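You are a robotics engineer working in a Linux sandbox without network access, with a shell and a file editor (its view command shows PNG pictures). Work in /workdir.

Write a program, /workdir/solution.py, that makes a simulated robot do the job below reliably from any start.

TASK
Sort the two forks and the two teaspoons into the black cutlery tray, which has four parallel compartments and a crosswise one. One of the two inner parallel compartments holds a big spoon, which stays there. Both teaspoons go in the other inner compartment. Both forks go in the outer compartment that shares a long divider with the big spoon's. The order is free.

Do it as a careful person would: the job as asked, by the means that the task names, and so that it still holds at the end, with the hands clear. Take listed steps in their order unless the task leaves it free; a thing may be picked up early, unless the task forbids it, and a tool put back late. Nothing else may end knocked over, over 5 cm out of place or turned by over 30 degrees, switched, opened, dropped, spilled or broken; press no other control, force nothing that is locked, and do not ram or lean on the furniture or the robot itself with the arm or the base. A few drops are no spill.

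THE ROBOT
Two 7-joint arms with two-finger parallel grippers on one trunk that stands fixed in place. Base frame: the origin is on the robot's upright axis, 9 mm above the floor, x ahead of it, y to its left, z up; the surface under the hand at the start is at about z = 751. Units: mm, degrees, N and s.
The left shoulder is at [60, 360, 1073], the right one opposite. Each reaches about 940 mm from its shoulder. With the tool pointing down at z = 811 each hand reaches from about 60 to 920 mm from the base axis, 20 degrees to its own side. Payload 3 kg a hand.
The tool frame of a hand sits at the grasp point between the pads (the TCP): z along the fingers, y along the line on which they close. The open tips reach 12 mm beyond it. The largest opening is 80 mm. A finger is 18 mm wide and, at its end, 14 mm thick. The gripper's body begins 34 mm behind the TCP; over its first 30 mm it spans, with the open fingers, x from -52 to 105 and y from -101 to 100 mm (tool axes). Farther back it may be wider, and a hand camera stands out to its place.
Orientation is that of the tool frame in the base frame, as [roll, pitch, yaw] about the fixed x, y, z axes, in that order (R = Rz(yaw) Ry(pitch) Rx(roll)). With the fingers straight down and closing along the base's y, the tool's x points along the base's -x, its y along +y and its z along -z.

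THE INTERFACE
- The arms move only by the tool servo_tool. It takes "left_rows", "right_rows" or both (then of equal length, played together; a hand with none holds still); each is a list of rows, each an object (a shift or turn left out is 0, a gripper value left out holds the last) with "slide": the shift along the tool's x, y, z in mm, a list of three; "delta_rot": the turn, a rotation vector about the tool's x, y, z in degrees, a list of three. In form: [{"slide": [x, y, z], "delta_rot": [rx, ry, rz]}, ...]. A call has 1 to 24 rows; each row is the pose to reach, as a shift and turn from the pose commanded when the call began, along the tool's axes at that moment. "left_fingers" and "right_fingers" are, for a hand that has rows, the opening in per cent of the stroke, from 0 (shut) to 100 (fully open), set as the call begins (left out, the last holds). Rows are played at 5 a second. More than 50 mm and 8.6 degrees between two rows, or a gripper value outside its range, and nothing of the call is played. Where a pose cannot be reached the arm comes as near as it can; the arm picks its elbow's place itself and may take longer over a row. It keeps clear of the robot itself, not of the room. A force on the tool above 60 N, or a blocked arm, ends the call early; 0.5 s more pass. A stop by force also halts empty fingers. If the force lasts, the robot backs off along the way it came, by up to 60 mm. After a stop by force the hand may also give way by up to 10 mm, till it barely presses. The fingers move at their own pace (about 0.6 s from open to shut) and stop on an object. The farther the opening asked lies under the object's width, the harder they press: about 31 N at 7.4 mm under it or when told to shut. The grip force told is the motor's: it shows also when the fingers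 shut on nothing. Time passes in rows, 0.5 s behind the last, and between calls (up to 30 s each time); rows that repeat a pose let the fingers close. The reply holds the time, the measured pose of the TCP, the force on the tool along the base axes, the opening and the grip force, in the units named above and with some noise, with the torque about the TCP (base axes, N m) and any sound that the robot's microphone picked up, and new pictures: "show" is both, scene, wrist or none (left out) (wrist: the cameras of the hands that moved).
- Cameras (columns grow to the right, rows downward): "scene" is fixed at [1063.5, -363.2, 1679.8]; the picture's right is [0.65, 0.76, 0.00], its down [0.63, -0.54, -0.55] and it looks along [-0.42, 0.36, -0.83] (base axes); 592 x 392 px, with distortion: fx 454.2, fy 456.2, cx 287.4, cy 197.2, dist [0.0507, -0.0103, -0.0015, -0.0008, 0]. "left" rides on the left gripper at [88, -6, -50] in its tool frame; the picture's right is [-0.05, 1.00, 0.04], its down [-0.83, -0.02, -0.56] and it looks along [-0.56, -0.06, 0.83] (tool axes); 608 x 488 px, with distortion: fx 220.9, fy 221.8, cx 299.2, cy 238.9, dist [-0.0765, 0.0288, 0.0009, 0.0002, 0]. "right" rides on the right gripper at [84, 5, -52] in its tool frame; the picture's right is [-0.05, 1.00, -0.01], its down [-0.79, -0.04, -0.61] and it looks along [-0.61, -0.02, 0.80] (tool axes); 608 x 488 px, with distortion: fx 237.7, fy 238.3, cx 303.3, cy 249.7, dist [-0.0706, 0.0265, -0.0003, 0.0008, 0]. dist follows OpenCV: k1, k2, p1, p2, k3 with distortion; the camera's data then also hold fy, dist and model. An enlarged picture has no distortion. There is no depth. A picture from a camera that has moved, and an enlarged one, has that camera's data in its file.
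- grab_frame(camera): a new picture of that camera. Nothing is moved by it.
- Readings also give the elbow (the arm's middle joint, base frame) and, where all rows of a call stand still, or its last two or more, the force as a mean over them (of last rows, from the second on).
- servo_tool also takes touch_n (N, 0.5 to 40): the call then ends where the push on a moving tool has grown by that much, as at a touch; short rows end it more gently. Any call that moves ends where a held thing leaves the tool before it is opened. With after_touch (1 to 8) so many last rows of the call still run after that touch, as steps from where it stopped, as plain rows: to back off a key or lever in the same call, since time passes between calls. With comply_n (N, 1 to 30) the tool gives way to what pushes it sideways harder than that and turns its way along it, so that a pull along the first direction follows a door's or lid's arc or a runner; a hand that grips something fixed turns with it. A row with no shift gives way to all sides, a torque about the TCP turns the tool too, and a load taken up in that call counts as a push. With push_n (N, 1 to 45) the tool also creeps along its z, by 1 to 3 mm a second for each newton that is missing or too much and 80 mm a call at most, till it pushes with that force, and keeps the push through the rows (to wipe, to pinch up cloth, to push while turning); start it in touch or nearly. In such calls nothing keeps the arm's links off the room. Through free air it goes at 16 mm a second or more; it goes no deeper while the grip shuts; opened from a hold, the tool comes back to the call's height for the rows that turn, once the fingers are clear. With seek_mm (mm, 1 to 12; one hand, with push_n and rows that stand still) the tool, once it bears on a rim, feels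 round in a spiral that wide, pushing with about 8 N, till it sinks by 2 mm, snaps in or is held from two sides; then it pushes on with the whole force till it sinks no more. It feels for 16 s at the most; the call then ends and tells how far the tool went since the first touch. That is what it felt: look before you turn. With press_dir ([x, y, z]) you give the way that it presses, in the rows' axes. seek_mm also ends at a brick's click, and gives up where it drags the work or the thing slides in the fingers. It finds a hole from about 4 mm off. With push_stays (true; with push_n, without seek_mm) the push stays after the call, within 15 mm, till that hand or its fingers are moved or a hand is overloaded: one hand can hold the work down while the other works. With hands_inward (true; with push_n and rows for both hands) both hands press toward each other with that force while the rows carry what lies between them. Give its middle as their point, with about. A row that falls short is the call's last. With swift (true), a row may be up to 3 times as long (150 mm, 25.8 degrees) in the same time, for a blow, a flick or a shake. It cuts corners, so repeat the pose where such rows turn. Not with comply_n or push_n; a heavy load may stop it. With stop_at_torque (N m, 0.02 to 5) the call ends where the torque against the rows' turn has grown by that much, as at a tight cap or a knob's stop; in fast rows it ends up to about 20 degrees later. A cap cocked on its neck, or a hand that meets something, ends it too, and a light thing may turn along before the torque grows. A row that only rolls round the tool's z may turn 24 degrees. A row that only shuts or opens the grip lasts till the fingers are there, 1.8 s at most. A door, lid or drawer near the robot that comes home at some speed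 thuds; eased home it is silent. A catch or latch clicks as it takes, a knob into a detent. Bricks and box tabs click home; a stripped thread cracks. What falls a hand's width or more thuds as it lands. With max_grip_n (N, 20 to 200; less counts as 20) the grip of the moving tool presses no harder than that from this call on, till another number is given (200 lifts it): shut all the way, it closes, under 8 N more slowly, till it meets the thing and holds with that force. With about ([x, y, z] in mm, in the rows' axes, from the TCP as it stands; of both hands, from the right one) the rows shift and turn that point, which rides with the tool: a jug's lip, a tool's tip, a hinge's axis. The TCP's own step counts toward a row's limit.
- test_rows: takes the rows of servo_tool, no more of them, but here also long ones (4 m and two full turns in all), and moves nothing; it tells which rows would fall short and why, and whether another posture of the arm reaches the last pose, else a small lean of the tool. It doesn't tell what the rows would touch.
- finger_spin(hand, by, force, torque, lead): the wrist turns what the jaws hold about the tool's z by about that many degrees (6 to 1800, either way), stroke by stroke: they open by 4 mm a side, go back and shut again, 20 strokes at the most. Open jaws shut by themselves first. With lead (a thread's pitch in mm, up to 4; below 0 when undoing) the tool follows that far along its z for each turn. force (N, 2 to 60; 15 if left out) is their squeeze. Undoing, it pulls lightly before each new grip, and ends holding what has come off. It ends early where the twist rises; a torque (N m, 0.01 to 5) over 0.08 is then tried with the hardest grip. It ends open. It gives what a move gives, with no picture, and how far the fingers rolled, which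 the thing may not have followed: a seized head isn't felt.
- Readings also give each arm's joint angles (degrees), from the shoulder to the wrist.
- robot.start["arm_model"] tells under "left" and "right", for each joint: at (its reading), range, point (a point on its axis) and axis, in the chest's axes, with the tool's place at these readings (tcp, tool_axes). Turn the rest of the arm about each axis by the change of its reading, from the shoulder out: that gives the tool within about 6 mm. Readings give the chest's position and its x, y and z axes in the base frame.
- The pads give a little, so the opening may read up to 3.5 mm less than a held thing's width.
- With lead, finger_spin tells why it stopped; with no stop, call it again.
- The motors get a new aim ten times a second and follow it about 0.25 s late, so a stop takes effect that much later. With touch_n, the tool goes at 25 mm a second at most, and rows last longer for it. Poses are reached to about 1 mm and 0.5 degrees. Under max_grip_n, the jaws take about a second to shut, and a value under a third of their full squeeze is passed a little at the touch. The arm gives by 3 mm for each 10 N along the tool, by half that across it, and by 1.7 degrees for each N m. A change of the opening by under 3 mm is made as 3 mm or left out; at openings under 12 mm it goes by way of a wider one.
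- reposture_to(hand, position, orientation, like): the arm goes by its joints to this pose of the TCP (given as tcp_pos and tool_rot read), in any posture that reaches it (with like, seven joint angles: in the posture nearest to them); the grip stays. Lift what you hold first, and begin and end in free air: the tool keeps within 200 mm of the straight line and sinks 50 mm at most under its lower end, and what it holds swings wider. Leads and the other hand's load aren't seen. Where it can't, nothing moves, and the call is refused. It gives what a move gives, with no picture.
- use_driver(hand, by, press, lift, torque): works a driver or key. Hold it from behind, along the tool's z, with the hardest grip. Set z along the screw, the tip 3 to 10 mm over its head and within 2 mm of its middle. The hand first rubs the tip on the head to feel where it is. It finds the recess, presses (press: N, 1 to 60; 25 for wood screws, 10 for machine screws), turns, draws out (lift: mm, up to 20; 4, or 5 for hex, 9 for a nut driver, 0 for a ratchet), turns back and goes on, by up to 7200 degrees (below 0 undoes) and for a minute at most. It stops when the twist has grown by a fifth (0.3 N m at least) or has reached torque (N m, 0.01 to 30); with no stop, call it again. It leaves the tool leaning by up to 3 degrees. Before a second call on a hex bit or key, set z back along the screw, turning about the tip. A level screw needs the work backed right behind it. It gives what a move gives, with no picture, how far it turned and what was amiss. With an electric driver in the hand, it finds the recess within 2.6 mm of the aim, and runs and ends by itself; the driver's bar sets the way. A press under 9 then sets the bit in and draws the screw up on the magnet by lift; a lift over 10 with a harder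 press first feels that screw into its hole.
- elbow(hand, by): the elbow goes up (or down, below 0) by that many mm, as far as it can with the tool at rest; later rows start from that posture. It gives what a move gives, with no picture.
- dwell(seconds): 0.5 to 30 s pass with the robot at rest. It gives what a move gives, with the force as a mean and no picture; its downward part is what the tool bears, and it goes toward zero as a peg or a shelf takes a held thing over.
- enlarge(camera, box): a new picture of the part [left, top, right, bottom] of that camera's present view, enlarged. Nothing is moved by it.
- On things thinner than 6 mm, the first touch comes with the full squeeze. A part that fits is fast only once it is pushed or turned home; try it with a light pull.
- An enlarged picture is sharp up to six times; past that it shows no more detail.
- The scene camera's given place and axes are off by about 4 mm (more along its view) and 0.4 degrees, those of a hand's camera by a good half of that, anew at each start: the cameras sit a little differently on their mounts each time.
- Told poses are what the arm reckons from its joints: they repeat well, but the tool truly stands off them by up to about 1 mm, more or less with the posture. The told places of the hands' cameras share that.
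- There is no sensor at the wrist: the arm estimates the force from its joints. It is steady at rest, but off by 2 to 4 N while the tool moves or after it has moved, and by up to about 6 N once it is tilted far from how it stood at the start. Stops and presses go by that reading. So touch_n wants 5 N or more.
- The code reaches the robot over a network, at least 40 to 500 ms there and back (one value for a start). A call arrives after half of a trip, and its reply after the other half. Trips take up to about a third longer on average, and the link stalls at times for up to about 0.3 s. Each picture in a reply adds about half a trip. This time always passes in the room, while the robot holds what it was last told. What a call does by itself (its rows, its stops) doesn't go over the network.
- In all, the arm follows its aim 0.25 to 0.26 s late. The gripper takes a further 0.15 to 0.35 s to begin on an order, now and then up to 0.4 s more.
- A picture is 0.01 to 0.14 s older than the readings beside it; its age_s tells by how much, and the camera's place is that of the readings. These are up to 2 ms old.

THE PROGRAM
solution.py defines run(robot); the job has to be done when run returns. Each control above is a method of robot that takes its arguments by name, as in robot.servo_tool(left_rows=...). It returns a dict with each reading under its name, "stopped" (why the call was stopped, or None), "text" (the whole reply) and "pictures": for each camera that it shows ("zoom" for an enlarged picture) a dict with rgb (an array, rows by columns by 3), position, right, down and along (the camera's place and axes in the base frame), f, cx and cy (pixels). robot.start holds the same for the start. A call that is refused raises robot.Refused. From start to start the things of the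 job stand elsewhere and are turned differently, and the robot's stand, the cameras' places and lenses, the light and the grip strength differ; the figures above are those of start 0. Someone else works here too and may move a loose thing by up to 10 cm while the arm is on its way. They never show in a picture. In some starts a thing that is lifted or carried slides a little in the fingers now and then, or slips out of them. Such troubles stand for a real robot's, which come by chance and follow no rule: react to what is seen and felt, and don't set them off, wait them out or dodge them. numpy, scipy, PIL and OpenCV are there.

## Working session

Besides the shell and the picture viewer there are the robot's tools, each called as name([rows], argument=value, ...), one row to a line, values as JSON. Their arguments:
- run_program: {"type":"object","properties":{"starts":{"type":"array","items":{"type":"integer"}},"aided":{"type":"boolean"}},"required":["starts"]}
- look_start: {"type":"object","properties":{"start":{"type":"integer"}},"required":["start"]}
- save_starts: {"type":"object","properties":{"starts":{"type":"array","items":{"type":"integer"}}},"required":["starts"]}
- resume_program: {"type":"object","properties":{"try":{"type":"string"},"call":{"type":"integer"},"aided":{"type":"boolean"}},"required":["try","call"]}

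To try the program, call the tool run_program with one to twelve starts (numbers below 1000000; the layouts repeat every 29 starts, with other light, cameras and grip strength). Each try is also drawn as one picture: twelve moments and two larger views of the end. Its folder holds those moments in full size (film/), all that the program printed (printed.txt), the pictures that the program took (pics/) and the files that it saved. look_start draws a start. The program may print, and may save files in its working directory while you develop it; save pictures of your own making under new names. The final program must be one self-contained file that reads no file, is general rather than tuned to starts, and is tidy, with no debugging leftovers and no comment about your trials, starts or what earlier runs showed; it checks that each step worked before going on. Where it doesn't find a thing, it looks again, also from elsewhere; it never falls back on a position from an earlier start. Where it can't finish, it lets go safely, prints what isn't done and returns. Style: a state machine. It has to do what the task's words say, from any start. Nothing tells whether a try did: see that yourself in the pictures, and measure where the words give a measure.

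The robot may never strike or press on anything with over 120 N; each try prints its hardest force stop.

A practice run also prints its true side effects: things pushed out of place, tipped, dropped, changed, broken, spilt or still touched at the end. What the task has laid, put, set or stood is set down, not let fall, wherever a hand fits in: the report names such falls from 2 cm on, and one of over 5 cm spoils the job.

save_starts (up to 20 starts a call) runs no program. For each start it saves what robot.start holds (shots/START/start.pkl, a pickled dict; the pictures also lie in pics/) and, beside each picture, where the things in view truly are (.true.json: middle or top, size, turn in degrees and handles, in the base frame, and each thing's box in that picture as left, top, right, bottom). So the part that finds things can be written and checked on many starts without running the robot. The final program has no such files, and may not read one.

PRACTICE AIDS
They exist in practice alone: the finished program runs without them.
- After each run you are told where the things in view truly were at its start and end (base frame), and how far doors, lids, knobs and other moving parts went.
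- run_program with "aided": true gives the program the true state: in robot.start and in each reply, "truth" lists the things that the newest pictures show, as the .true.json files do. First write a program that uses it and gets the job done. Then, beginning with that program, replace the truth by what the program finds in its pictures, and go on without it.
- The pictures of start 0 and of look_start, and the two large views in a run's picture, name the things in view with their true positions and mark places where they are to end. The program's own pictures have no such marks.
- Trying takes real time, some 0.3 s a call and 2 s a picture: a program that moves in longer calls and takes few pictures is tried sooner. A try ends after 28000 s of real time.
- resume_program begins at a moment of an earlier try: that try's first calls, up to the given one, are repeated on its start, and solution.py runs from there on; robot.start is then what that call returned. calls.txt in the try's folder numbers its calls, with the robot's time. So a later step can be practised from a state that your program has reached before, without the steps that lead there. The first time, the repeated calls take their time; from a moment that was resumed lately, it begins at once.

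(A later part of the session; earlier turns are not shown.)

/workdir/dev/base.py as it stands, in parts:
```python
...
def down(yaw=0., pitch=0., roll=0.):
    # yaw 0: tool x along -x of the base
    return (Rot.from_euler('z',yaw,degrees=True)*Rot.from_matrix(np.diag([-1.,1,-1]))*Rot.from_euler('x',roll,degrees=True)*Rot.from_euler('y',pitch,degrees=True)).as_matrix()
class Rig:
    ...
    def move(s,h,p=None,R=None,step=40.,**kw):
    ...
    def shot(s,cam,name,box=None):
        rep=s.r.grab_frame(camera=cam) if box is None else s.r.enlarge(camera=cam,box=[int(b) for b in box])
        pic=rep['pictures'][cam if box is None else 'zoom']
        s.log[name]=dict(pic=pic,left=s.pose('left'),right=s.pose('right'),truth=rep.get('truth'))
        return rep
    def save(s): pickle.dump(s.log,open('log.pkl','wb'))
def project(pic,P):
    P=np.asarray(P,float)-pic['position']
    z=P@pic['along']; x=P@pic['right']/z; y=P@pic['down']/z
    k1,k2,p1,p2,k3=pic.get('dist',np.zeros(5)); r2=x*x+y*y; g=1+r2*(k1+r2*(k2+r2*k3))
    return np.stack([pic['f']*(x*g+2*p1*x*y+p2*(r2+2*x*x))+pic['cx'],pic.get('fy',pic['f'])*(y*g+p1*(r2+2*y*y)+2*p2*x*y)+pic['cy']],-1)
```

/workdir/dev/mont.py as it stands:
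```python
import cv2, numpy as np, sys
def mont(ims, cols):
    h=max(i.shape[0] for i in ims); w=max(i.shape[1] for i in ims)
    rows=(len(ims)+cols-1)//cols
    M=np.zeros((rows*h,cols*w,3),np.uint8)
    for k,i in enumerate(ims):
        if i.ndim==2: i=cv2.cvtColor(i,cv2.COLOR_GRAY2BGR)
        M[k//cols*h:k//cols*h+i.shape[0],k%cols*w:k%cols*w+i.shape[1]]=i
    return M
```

View /workdir/view/a.png

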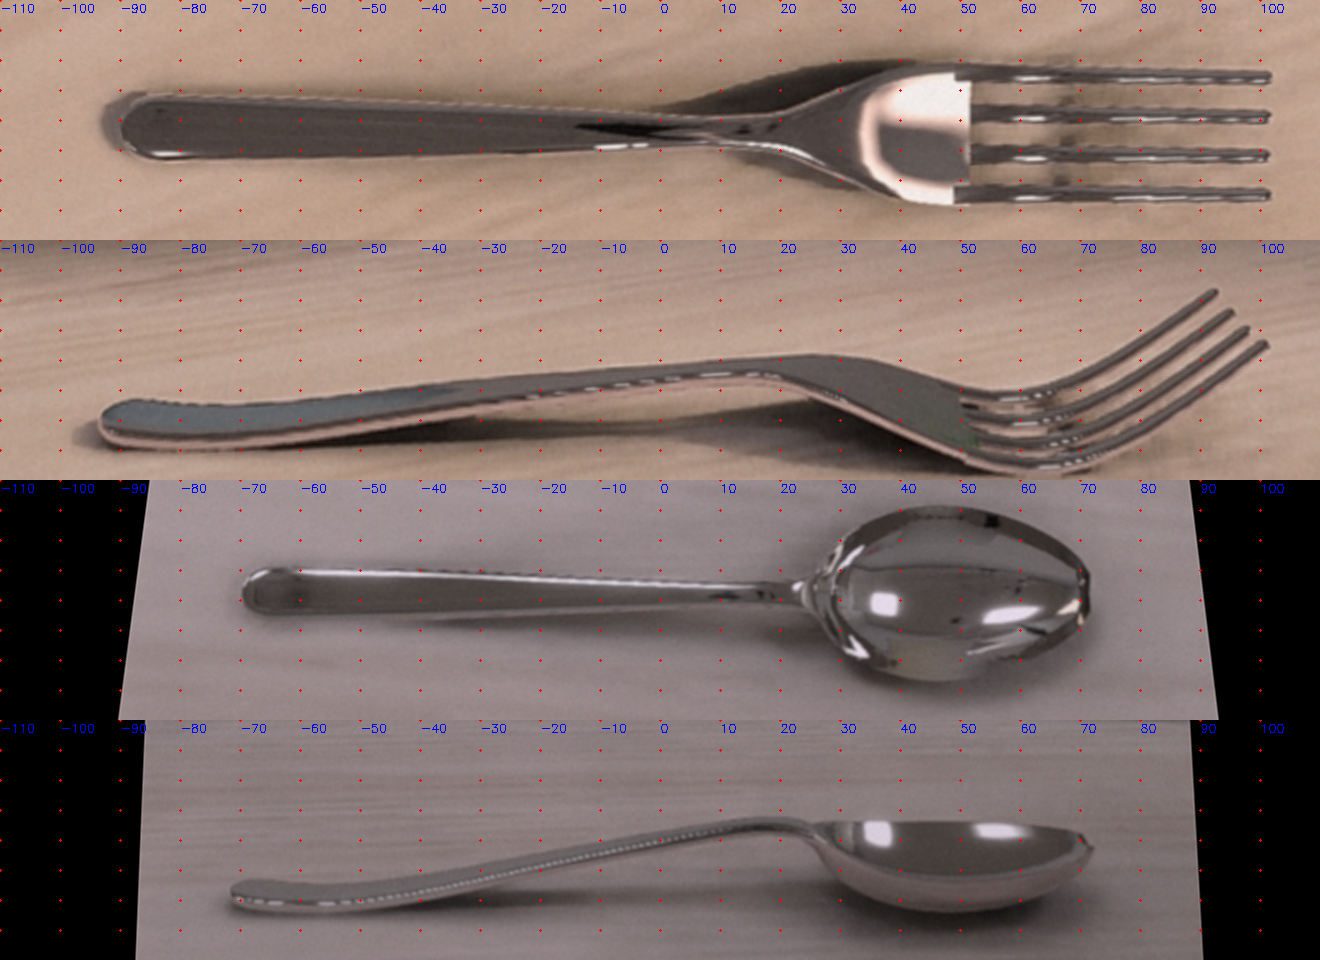

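View /workdir/view/b.png

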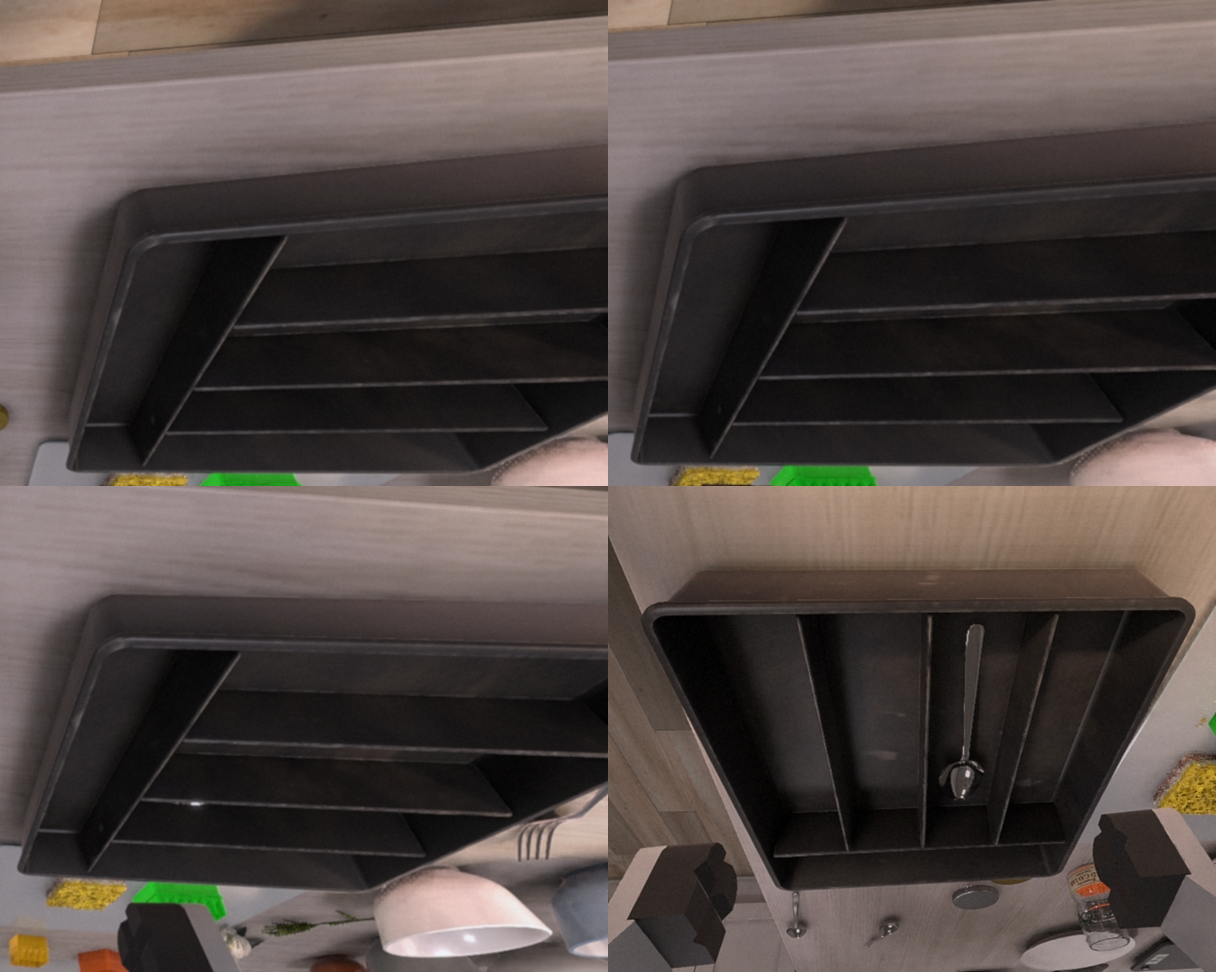

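```bash
cd /workdir; cat runs/003_start12/calls.txt | tr '\n' ';'; cat > dev/p3.py <<'E'
def run(robot):
    g=Rig(robot)
    print(robot.start['text'])
    rep=g.move('right',[700,-104,1100],down(0,25)); print(rep['text']); print([k for k in rep])
E
cat dev/base.py dev/p3.py > solution.py
```

```text
1 2.9 s servo_tool;2 2.9 s enlarge;3 5.9 s servo_tool;4 6.9 s servo_tool;5 7.0 s enlarge;6 9.2 s servo_tool;7 11.1 s servo_tool;8 11.2 s enlarge;9 15.5 s servo_tool;10 16.9 s servo_tool;11 17.0 s enlarge;12 18.5 s servo_tool;13 21.8 s servo_tool;14 21.9 s enlarge;15 22.7 s servo_tool;16 22.7 s enlarge;17 23.7 s servo_tool;18 23.8 s enlarge;19 24.6 s servo_tool;20 28.1 s servo_tool;21 28.2 s enlarge;
```

resume_program(try="003_start12", call=12)

```text
start 12: the program ran to its end; ended at 21 s after 1 calls; force stops 0; side effects: none; picture: runs/004_start12/film.png
truly, at the start (base frame, mm): fork middle [728.0, 176.0, 767.0], turned 20.0 degrees; cutlery tray top [784.0, -78.0, 760.0], turned 177.0 degrees; fork middle [722.0, 449.0, 767.0], turned 103.0 degrees; teaspoon middle [491.0, -454.0, 763.0], turned -102.0 degrees; cutlery tray top [646.0, -71.0, 760.0], turned 177.0 degrees; teaspoon middle [595.0, -558.0, 763.0], turned 65.0 degrees; black caviar jar lid middle [740.0, -439.0, 760.0], turned -83.0 degrees; bowl of chopped crab stick middle [909.0, 190.0, 792.0], turned -55.0 degrees; red caviar jar lid middle [784.0, -363.0, 760.0], turned -80.0 degrees; cutlery tray middle [679.0, -104.0, 782.0], turned 177.0 degrees; bowl of chopped egg middle [880.0, 349.0, 792.0], turned -139.0 degrees; spoon middle [715.0, -75.0, 769.0], turned -93.0 degrees
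truly, at the end (base frame, mm): fork middle [728.0, 176.0, 767.0], turned 20.0 degrees; cutlery tray top [784.0, -78.0, 760.0], turned 177.0 degrees; fork middle [722.0, 449.0, 767.0], turned 103.0 degrees; teaspoon middle [491.0, -454.0, 763.0], turned -102.0 degrees; cutlery tray top [646.0, -71.0, 760.0], turned 177.0 degrees; teaspoon middle [595.0, -558.0, 763.0], turned 65.0 degrees; black caviar jar lid middle [740.0, -439.0, 760.0], turned -83.0 degrees; bowl of chopped egg middle [880.0, 349.0, 792.0], turned -139.0 degrees; cutlery tray middle [679.0, -104.0, 782.0], turned 177.0 degrees; red caviar jar lid middle [784.0, -363.0, 760.0], turned -80.0 degrees; spoon middle [715.0, -75.0, 769.0], turned -93.0 degrees; bowl of chopped crab stick middle [909.0, 190.0, 792.0], turned -55.0 degrees
t: 18.5
left_tcp_pos: [589.7, 414.7, 1006.5]
left_tool_rot: [179.9, -0.2, -167.3]
left_ft_force: [0.9, 1.2, -1.0]
left_moment: [-0.15, 0.25, -0.21]
left_width: 79.9
left_finger_force: 0.1
left_joint angles: [32.2, 2.3, -38.3, 126.4, 1.7, 52.1, 5.6]
left_elbow: [152.8, 361.8, 1386.0]
right_tcp_pos: [372.1, -431.9, 921.7]
right_tool_rot: [-179.8, 28.5, 167.8]
right_ft_force: [-1.4, -0.3, -1.6]
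right_moment: [-0.12, -0.2, 0.09]
right_width: 79.9
right_finger_force: 0.0
right_joint angles: [-2.1, -18.8, 10.9, 169.5, 109.1, -7.0, -89.5]
right_elbow: [35.1, -344.1, 1397.8]
right hand out of reach, approached as far as the arm can: row 3 (row 3: the arm can't take that pose from this posture; short by 18.0 mm and 6.0 degrees)
right joints allow a turn about the tool's z of: [270.0, -130.0]
chest position: [0.1, -0.1, 1073.1]
chest axes: [[1.0, 0.0001, 0.0], [-0.0001, 1.0, 0.0], [0.0, 0.0, 1.0]]
t: 21.4
left_tcp_pos: [589.6, 414.6, 1006.5]
left_tool_rot: [179.9, -0.2, -167.3]
left_ft_force: [-1.2, 1.7, -0.2]
left_moment: [-0.24, 0.01, -0.15]
left_width: 79.9
left_finger_force: 0.1
left_joint angles: [32.2, 2.3, -38.2, 126.4, 1.7, 52.0, 5.6]
left_elbow: [152.8, 361.8, 1386.0]
right_tcp_pos: [460.4, -344.3, 968.4]
right_tool_rot: [-178.5, 16.7, 171.8]
right_ft_force: [-1.9, -2.1, -0.1]
right_moment: [0.05, -0.31, 0.19]
right_width: 79.9
right_finger_force: 0.1
right_joint angles: [117.5, -3.0, -108.2, 131.8, 163.1, -32.8, -149.6]
right_elbow: [148.9, -361.0, 1387.0]
right hand out of reach, approached as far as the arm can: row 4 (row 4: joint 5, 6 at its end (1 is at the shoulder); short by 20.0 mm and 5.0 degrees)
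right joints allow a turn about the tool's z of: [260.0, -60.0]
chest position: [0.0, -0.1, 1073.1]
chest axes: [[1.0, 0.0, 0.0], [0.0, 1.0, 0.0], [0.0, 0.0, 1.0]]
['stopped', 'text', 't', 'left_tcp_pos', 'left_tool_rot', 'left_ft_force', 'left_moment', 'left_width', 'left_finger_force', 'left_joint angles', 'left_elbow', 'right_tcp_pos', 'right_tool_rot', 'right_ft_force', 'right_moment', 'right_width', 'right_finger_force', 'right_joint angles', 'right_elbow', 'right hand out of reach, approached as far as the arm can', "right joints allow a turn about the tool's z of", 'chest position', 'chest axes', 'pictures']
```

```bash
cd /workdir; cat > dev/t.py <<'E'
import sys; sys.path.insert(0,'dev')
from mont import *; from base import *
L=pickle.load(open('runs/003_start12/log.pkl','rb')); L0=pickle.load(open('runs/002_start0/log.pkl','rb'))
def draw(pic,c,yaw,W,Ln,H,z0,S=1.5):
    im=pic['rgb'][...,::-1].copy(); im=(255*(im/255.)**0.55).astype(np.uint8)
    im=cv2.resize(im,None,fx=S,fy=S,interpolation=cv2.INTER_CUBIC)
    a=np.radians(yaw); u=np.array([np.cos(a),np.sin(a),0]); v=np.array([-u[1],u[0],0])
    def line(p,q,col):
        for t in np.linspace(0,1,15):
            x,y,z=np.array(p)*(1-t)+np.array(q)*t
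            uv=(project(pic,np.array([*c,z0])+x*W*u+y*Ln*v+[0,0,z*H])+.5)*S-.5
            cv2.circle(im,tuple(np.int32(uv*16)),20,col,-1,cv2.LINE_AA,4)
    for s in(-.5,.5):
        line((s,-.5,1),(s,.5,1),(0,0,255)); line((-.5,s,1),(.5,s,1),(0,0,255))
        line((s*.93,-.47,0),(s*.93,.47,0),(255,0,0)); line((-.465,s*.94,0),(.465,s*.94,0),(255,0,0))
    for k in(-1,0,1): line((k*.2345,-.48,.85),(k*.2345,.295,.85),(0,255,0))
    line((-.48,.295,.85),(.48,.295,.85),(0,255,0))
    return im
ims=[draw(L[k]['pic'],(679,-104),177,296,341,51,756) for k in('tray_left','tray_right')]+[draw(L0[k]['pic'],(679,-53),-92,311,381,51,751) for k in('tray_z',)]
cv2.imwrite('view/b.png',mont(ims,2))
E
python3 dev/t.py
```

```text
(no output)
```

View /workdir/view/b.png

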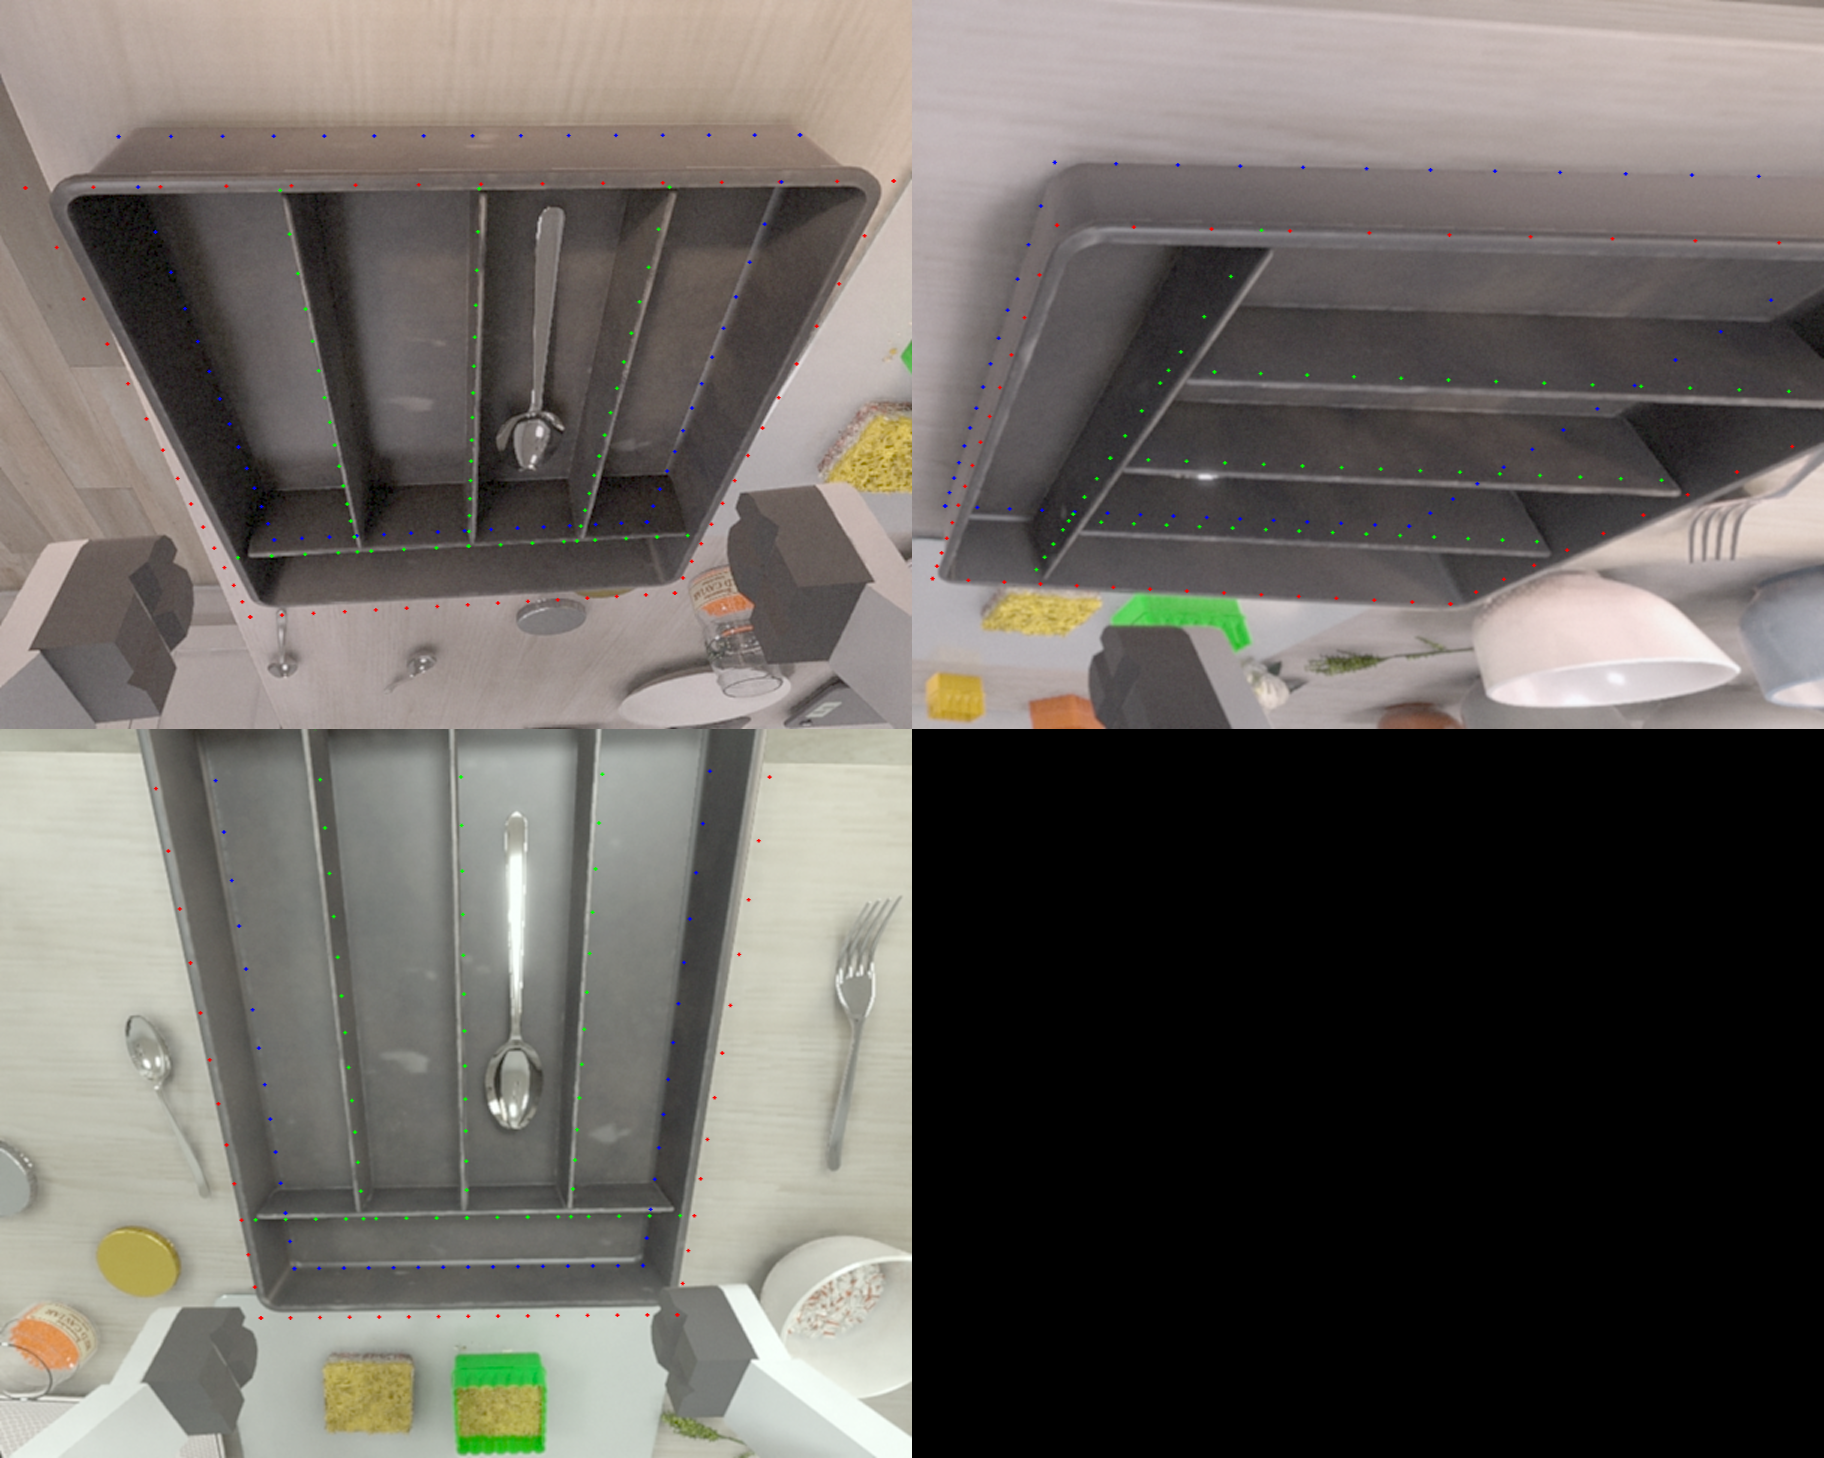

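```bash
cd /workdir; cat > dev/p4.py <<'E'
def run(robot):
    g=Rig(robot)
    T=robot.start['truth']
    tray=[t for t in T if t['name']=='cutlery tray' and 'centre' in t][0]
    z0=tray['foot_top_z'][0]; W,L,H=tray['size']
    a=np.radians(tray['yaw']); u=np.array([np.cos(a),np.sin(a),0]); v=np.array([-u[1],u[0],0]); c=np.array(tray['centre']); c[2]=z0
    Z=np.array([0,0,1.])
    def rd(h,n):
        l=g.last; print(f"{n}: t {l['t']} z-z0 {l[h+'_tcp_pos'][2]-z0:.1f} xy {l[h+'_tcp_pos'][:2]} F {l[h+'_ft_force']} M {l[h+'_moment']} w {l[h+'_width']} {l[h+'_finger_force']}")
    def touch(h,name,p,R,top,step=1.):
        g.move(h,p+Z*90,R); g.move(h,p+Z*top,R,step=15,hold=2); rd(h,name+' before')
        rep=g.move(h,p+Z*(top-20),R,step=step,touch_n=6); rd(h,name)
        if name=='table': print(rep['text'].split('right_elbow')[1])
        g.last.update(robot.dwell(seconds=0.5)); rd(h,'  dwell')
        g.move(h,p+Z*90,R)
    yaw=tray['yaw']+90
    g.move('left',[620,330,900],down(0),fingers=0)
    touch('left','table',np.array([620,330,z0]),down(0),22)
    touch('left','table slow',np.array([620,330,z0]),down(0),22,0.5)
    touch('left','divider',c-u*0.2345*W,down(yaw),H+16)
    touch('left','rim',c-u*0.49*W,down(yaw),H+22)
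    touch('left','inner',c+u*0.117*W,down(yaw),26)
    touch('left','outer',c-u*0.352*W,down(yaw),26)
    for h,n,k in (('left','fork',-0.352),('right','teaspoon',0.117)):
      for i,t in enumerate([t for t in T if t['name']==n]):
        b=np.radians(t['yaw']); d=np.array([np.cos(b),np.sin(b),0]); p=np.array(t['centre']); p[2]=z0
        y=(t['yaw']+90)%180-90
        g.move(h,p+Z*100,down(y),fingers=40); g.shot(h,f'{n}{i}_above')
        g.move(h,p+Z*16,step=10,touch_n=8); rd(h,n+' down')
        rep=g.move(h,fingers=0,hold=5); rd(h,n+' shut'); print(rep['text'].split('right_elbow')[1].split('chest')[0][24:])
        g.move(h,p+Z*90,step=15); rd(h,n+' up'); g.shot(h,f'{n}{i}_held')
        q=c+u*k*W+v*(-0.089*L)
        g.move(h,q+Z*90,down(yaw),step=25); rd(h,n+' over'); g.shot(h,f'{n}{i}_over')
        g.move(h,q+Z*40,step=10); g.move(h,q+Z*15,step=1.1,touch_n=6); rd(h,n+' set')
        g.move(h,fingers=18,hold=4); rd(h,n+' open')
        g.move(h,q+Z*120,step=15); g.shot(h,f'{n}{i}_done')
      g.move(h,[600,350 if h=='left' else -350,1000],down(0))
    g.save()
E
cat dev/base.py dev/p4.py > solution.py
```

```text
(no output)
```

run_program(starts=[0], aided=true)

```text
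start 0: the program ran to its end; ended at 192 s after 86 calls; force stops 1, the hardest at 60 N; side effects: none; picture: runs/005_start0/film.png
truly, at the start (base frame, mm): fork middle [700.0, 214.0, 763.0], turned -174.0 degrees; cutlery tray top [647.0, 58.0, 755.0], turned -92.0 degrees; fork middle [730.0, 486.0, 763.0], turned -14.0 degrees; teaspoon middle [719.0, -264.0, 758.0], turned -176.0 degrees; cutlery tray top [643.0, -88.0, 755.0], turned -92.0 degrees; teaspoon middle [592.0, -408.0, 758.0], turned 138.0 degrees; black caviar jar lid middle [761.0, -419.0, 756.0], turned -49.0 degrees; cutlery tray middle [679.0, -53.0, 777.0], turned -92.0 degrees; red caviar jar lid middle [841.0, -327.0, 756.0], turned -145.0 degrees; spoon middle [645.0, -15.0, 764.0], turned -2.0 degrees; bowl of chopped crab stick middle [886.0, 225.0, 788.0], turned -89.0 degrees; opened jar of red caviar middle [907.0, -417.0, 778.0], turned -151.0 degrees
truly, at the end (base frame, mm): fork middle [645.0, 57.0, 767.0], turned 178.0 degrees; cutlery tray top [647.0, 58.0, 755.0], turned -92.0 degrees; fork middle [662.0, 52.0, 773.0], turned -9.0 degrees; teaspoon middle [644.0, -87.0, 763.0], turned 177.0 degrees; cutlery tray top [643.0, -88.0, 755.0], turned -92.0 degrees; teaspoon middle [642.0, -81.0, 764.0], turned -180.0 degrees; black caviar jar lid middle [761.0, -419.0, 756.0], turned -49.0 degrees; red caviar jar lid middle [841.0, -327.0, 756.0], turned -145.0 degrees; bowl of chopped crab stick middle [886.0, 225.0, 788.0], turned -89.0 degrees; opened jar of black caviar middle [867.0, -514.0, 778.0], turned -67.0 degrees; cutlery tray middle [679.0, -53.0, 777.0], turned -92.0 degrees; opened jar of red caviar middle [907.0, -417.0, 778.0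], turned -151.0 degrees; bowl of chopped egg middle [929.0, 470.0, 788.0], turned -146.0 degrees; spoon middle [645.0, -15.0, 764.0], turned -2.0 degrees
0] F [-0.1, 2.3, -1.1] M [-0.08, -0.03, 0.22] w 32.0 0.0
fork shut: t 109.6 z-z0 15.8 xy [729.7, 487.0] F [-0.2, 2.3, -1.0] M [-0.09, -0.06, 0.2] w 6.2 30.9
]
left joints allow a turn about the tool's z of: [210.0, -170.0]

fork up: t 111.5 z-z0 89.4 xy [729.8, 486.2] F [-0.2, 2.2, -0.9] M [-0.09, -0.02, 0.12] w 6.2 31.3
fork over: t 116.8 z-z0 91.1 xy [649.4, 57.4] F [-0.2, 3.3, -0.7] M [-0.31, 0.0, 0.03] w 6.0 31.0
STOP stopped in row 13 (left hand): the force on the tool changed by as much as was asked; the commanded pose now lies on the row's line, as far along as the tool got
fork set: t 123.0 z-z0 31.6 xy [650.0, 57.5] F [1.1, 2.1, -0.4] M [-0.11, 0.04, 0.08] w 5.7 31.4
fork open: t 125.4 z-z0 31.7 xy [648.5, 57.2] F [2.1, 1.7, -0.9] M [0.0, 0.23, 0.03] w 14.8 0.1
teaspoon down: t 139.7 z-z0 16.7 xy [719.3, -264.5] F [-0.1, -1.0, 3.4] M [0.03, 0.07, 0.0] w 31.7 0.0
teaspoon shut: t 142.6 z-z0 16.5 xy [719.3, -264.4] F [0.4, -0.5, 3.7] M [0.11, 0.07, -0.04] w 5.2 31.2
]
right joints allow a turn about the tool's z of: [140.0, -240.0]

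teaspoon up: t 144.6 z-z0 88.5 xy [718.4, -263.3] F [-0.1, -0.4, 0.1] M [-0.11, 0.04, -0.15] w 5.2 31.1
teaspoon over: t 147.8 z-z0 90.4 xy [644.8, -87.6] F [-0.2, -0.7, 0.0] M [-0.04, -0.13, -0.16] w 5.2 30.6
STOP stopped in row 22 (right hand): the force on the tool changed by as much as was asked; the commanded pose now lies on the row's line, as far along as the tool got
teaspoon set: t 156.0 z-z0 20.3 xy [644.2, -87.8] F [1.5, -1.5, 2.1] M [0.03, -0.02, 0.05] w 5.2 30.6
teaspoon open: t 158.3 z-z0 20.6 xy [643.7, -88.5] F [1.5, -0.9, 1.7] M [0.01, -0.01, 0.01] w 14.3 0.0
teaspoon down: t 169.1 z-z0 15.7 xy [592.4, -408.5] F [0.3, 0.1, 1.6] M [-0.23, -0.03, -0.05] w 32.2 0.1
teaspoon shut: t 171.7 z-z0 15.6 xy [592.3, -408.7] F [0.9, 0.1, 1.5] M [-0.26, -0.03, -0.05] w 5.5 31.2
]
right joints allow a turn about the tool's z of: [120.0, -290.0]

teaspoon up: t 173.7 z-z0 90.6 xy [591.6, -407.5] F [0.5, -0.1, -0.1] M [-0.13, -0.01, -0.17] w 5.5 31.0
teaspoon over: t 177.9 z-z0 89.0 xy [645.5, -88.1] F [-0.5, -0.4, 0.3] M [-0.01, -0.05, 0.05] w 5.2 31.2
STOP stopped in row 15 (right hand): the force on the tool changed by as much as was asked; the commanded pose now lies on the row's line, as far along as the tool got
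teaspoon set: t 184.4 z-z0 28.4 xy [643.8, -87.8] F [0.9, 0.2, 0.3] M [-0.11, -0.03, 0.04] w 5.2 31.2
teaspoon open: t 186.6 z-z0 28.4 xy [643.4, -88.6] F [1.5, -0.3, 1.3] M [-0.03, 0.03, 0.05] w 14.3 0.0
```

```bash
cd /workdir; head -48 runs/005_start0/printed.txt | cut -c1-260; python3 -c "
import sys; sys.path.insert(0,'dev')
from mont import *; from base import *
L=pickle.load(open('runs/005_start0/log.pkl','rb'))
cv2.imwrite('view/a.png',mont([L[k]['pic']['rgb'][...,::-1] for k in ['fork0_above','fork0_held','fork1_over','fork1_done','teaspoon0_held','teaspoon1_done']],3))"
```

```text
table before: t 5.3 z-z0 21.8 xy [620.1, 330.5] F [1.0, 1.8, -1.5] M [-0.16, 0.06, 0.18] w 0.0 24.3
STOP stopped in row 13 (left hand): the force on the tool changed by as much as was asked; the commanded pose now lies on the row's line, as far along as the tool got
table: t 8.8 z-z0 12.9 xy [620.0, 329.9] F [1.5, 1.7, 0.2] M [-0.06, 0.15, 0.15] w 0.0 24.3
: [154.0, -345.1, 1385.9]
left joints allow a turn about the tool's z of: [250.0, -150.0]
chest position: [-0.0, -0.2, 1072.9]
chest axes: [[1.0, 0.0, 0.0], [0.0, 1.0, 0.0], [0.0, 0.0, 1.0]]
stopped in row 13 (left hand): the force on the tool changed by as much as was asked; the commanded pose now lies on the row's line, as far along as the tool got
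  dwell: t 10.3 z-z0 12.8 xy [620.1, 330.2] F [1.5, 1.7, 0.2] M [-0.06, 0.14, 0.15] w 0.0 24.3
table slow before: t 15.3 z-z0 22.1 xy [620.7, 330.6] F [0.9, 0.3, -0.8] M [0.02, 0.06, 0.21] w 0.0 24.1
STOP stopped in row 6 (left hand): the force on the tool changed by as much as was asked; the commanded pose now lies on the row's line, as far along as the tool got
table slow: t 23.1 z-z0 12.9 xy [619.9, 330.0] F [-1.1, 1.5, 0.1] M [-0.07, -0.18, 0.12] w 0.0 24.2
  dwell: t 24.6 z-z0 12.8 xy [620.1, 330.0] F [-1.2, 1.5, 0.1] M [-0.06, -0.19, 0.12] w 0.0 24.0
divider before: t 30.3 z-z0 66.7 xy [681.3, 20.1] F [0.3, 1.2, -0.3] M [0.03, 0.03, 0.27] w 0.0 24.1
STOP stopped in row 11 (left hand): the force on the tool changed by as much as was asked; the commanded pose now lies on the row's line, as far along as the tool got
divider: t 33.5 z-z0 60.3 xy [681.5, 19.9] F [1.2, 3.1, -0.4] M [-0.19, 0.16, 0.25] w 0.0 24.0
  dwell: t 34.9 z-z0 60.4 xy [681.5, 19.8] F [1.9, 1.9, -1.1] M [-0.08, 0.24, 0.25] w 0.0 24.0
rim before: t 39.3 z-z0 73.1 xy [684.3, 99.2] F [1.2, 1.3, -0.9] M [0.01, 0.08, 0.28] w 0.0 24.2
STOP stopped in row 13 (left hand): the force on the tool changed by as much as was asked; the commanded pose now lies on the row's line, as far along as the tool got
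rim: t 42.9 z-z0 63.4 xy [684.0, 99.5] F [0.0, 0.8, -1.0] M [0.04, 0.04, 0.19] w 0.0 24.4
  dwell: t 44.8 z-z0 63.6 xy [684.0, 99.6] F [0.1, 0.3, -0.2] M [0.02, 0.0, 0.11] w 0.0 0.0
inner before: t 50.2 z-z0 26.7 xy [678.3, -89.7] F [1.7, 2.6, 0.6] M [-0.24, 0.18, 0.26] w 0.0 0.0
STOP stopped in row 15 (left hand): the force on the tool changed by as much as was asked; the commanded pose now lies on the row's line, as far along as the tool got
inner: t 54.1 z-z0 16.8 xy [678.3, -89.6] F [0.2, 0.9, 0.3] M [-0.03, 0.09, 0.36] w 0.0 0.0
  dwell: t 55.7 z-z0 16.8 xy [678.4, -89.7] F [0.2, 0.9, 0.1] M [-0.03, 0.08, 0.36] w 0.0 0.1
outer before: t 61.2 z-z0 26.6 xy [683.4, 56.8] F [0.2, 1.3, -0.2] M [-0.11, -0.02, 0.15] w 0.0 0.1
STOP stopped in row 13 (left hand): the force on the tool changed by as much as was asked; the commanded pose now lies on the row's line, as far along as the tool got
outer: t 64.8 z-z0 17.0 xy [683.2, 57.0] F [-0.2, 1.8, 0.0] M [-0.11, -0.04, 0.17] w 0.0 0.0
  dwell: t 66.2 z-z0 17.1 xy [683.3, 57.0] F [-0.3, 1.9, 0.0] M [-0.12, -0.05, 0.16] w 0.0 0.1
fork down: t 75.5 z-z0 16.2 xy [700.2, 213.4] F [0.6, 1.1, -0.2] M [0.03, 0.1, 0.22] w 32.0 0.0
fork shut: t 78.8 z-z0 16.3 xy [699.4, 214.3] F [0.8, 0.8, -0.3] M [0.08, 0.08, 0.18] w 6.0 31.0
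]
left joints allow a turn about the tool's z of: [260.0, -130.0]

fork up: t 80.7 z-z0 89.0 xy [700.4, 214.4] F [1.7, 0.6, -1.9] M [-0.06, 0.25, 0.0] w 6.0 31.0
fork over: t 83.7 z-z0 91.1 xy [648.9, 57.6] F [0.0, 2.3, -2.3] M [-0.14, 0.03, 0.17] w 6.0 30.9
STOP stopped in row 20 (left hand): the force on the tool changed by as much as was asked; the commanded pose now lies on the row's line, as far along as the tool got
fork set: t 91.7 z-z0 20.4 xy [649.3, 57.6] F [-0.6, 0.1, 0.9] M [0.11, -0.08, 0.17] w 6.0 31.2
fork open: t 94.0 z-z0 20.4 xy [649.3, 57.6] F [-0.5, 0.1, 0.6] M [0.09, -0.1, 0.17] w 14.0 0.1
fork down: t 106.8 z-z0 15.7 xy [729.7, 487.0] F [-0.1, 2.3, -1.1] M [-0.08, -0.03, 0.22] w 32.0 0.0
fork shut: t 109.6 z-z0 15.8 xy [729.7, 487.0] F [-0.2, 2.3, -1.0] M [-0.09, -0.06, 0.2] w 6.2 30.9
]
left joints allow a turn about the tool's z of: [210.0, -170.0]

fork up: t 111.5 z-z0 89.4 xy [729.8, 486.2] F [-0.2, 2.2, -0.9] M [-0.09, -0.02, 0.12] w 6.2 31.3
fork over: t 116.8 z-z0 91.1 xy [649.4, 57.4] F [-0.2, 3.3, -0.7] M [-0.31, 0.0, 0.03] w 6.0 31.0
STOP stopped in row 13 (left hand): the force on the tool changed by as much as was asked; the commanded pose now lies on the row's line, as far along as the tool got
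fork set: t 123.0 z-z0 31.6 xy [650.0, 57.5] F [1.1, 2.1, -0.4] M [-0.11, 0.04, 0.08] w 5.7 31.4
```

View /workdir/view/a.png

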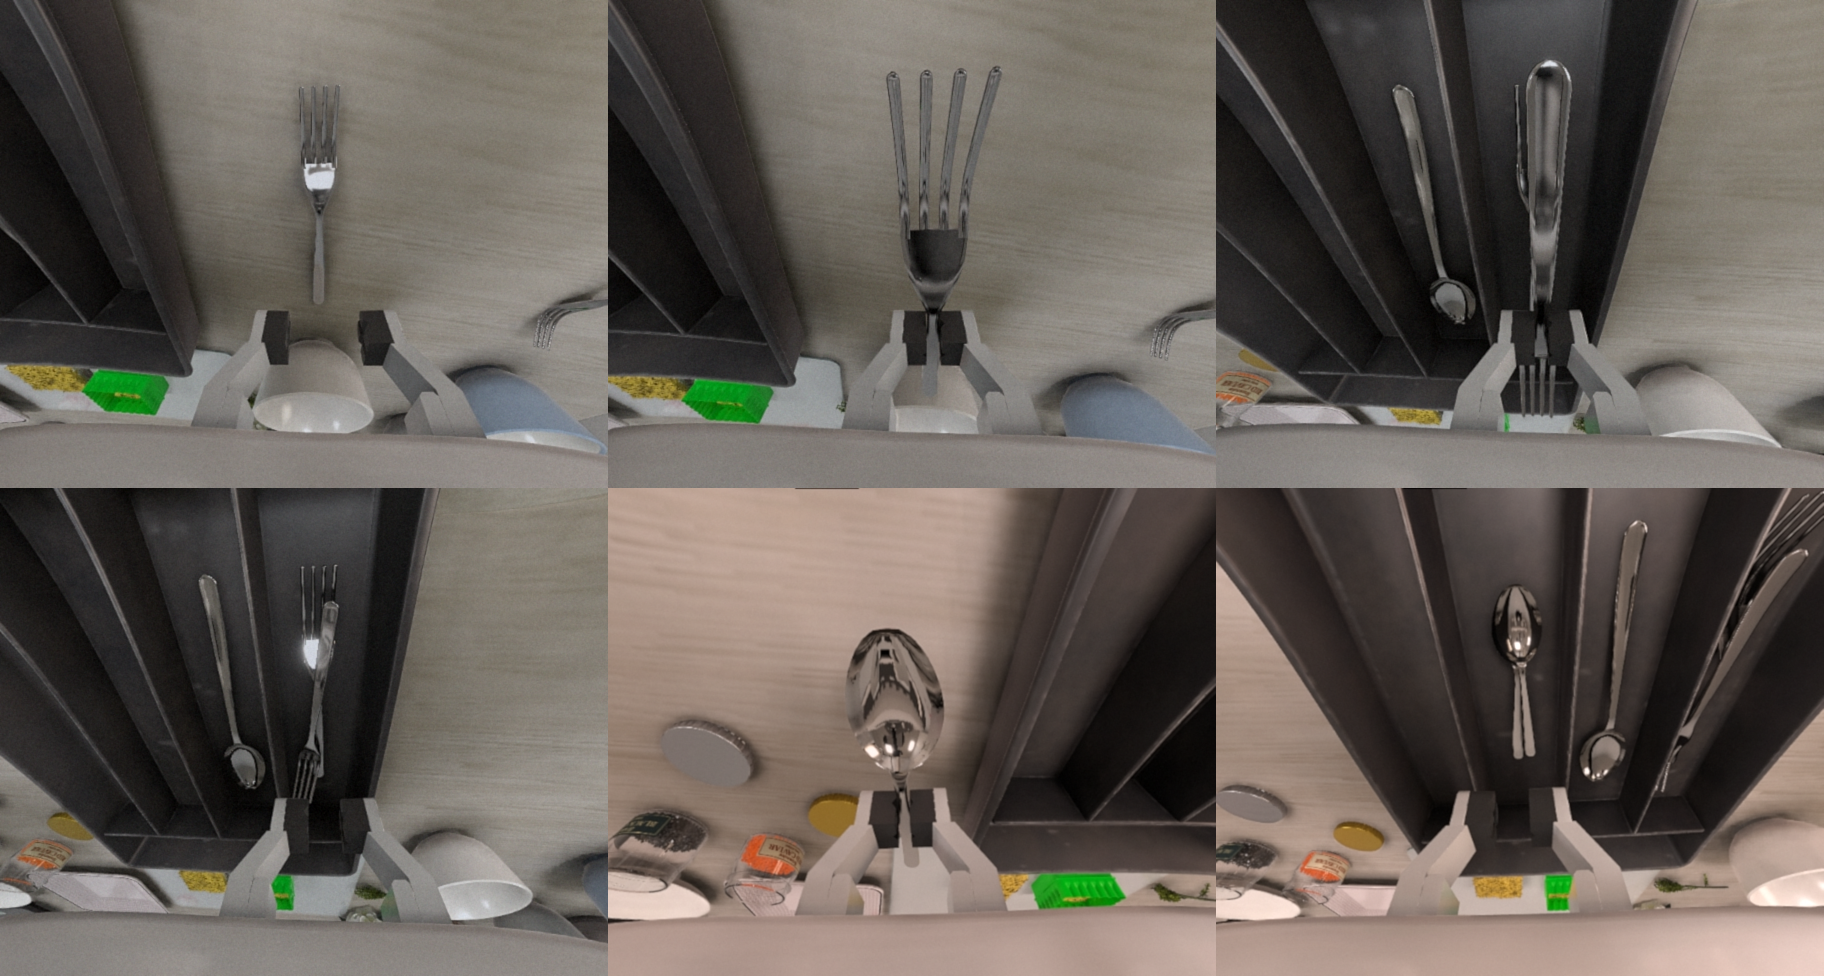

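```bash
cd /workdir; cat > dev/p5.py <<'E'
def run(robot):
    g=Rig(robot)
    for h,s in (('left',1),('right',-1)):
        for k,(x,y) in enumerate(((660,100),(600,250),(690,340),(600,430))):
            g.move(h,[x,s*y,1080],down(0,15),hold=2); g.shot(h,f'{h}{k}')
            if h=='left' and k==0: pass
    g.save()
def run(robot):
    g=Rig(robot)
    g.move('right',[600,-430,1080],down(0,15))
    for h,s in (('left',1),('right',-1)):
        for k,(x,y) in enumerate(((660,100),(600,250),(690,340),(600,430))):
            rep=g.move(h,[x,s*y,1080],down(0,15),hold=2); g.shot(h,f'{h}{k}')
            if 'short' in rep['text']: print(h,k,'short')
    g.save()
E
cat dev/base.py dev/p5.py > solution.py
```

```text
(no output)
```

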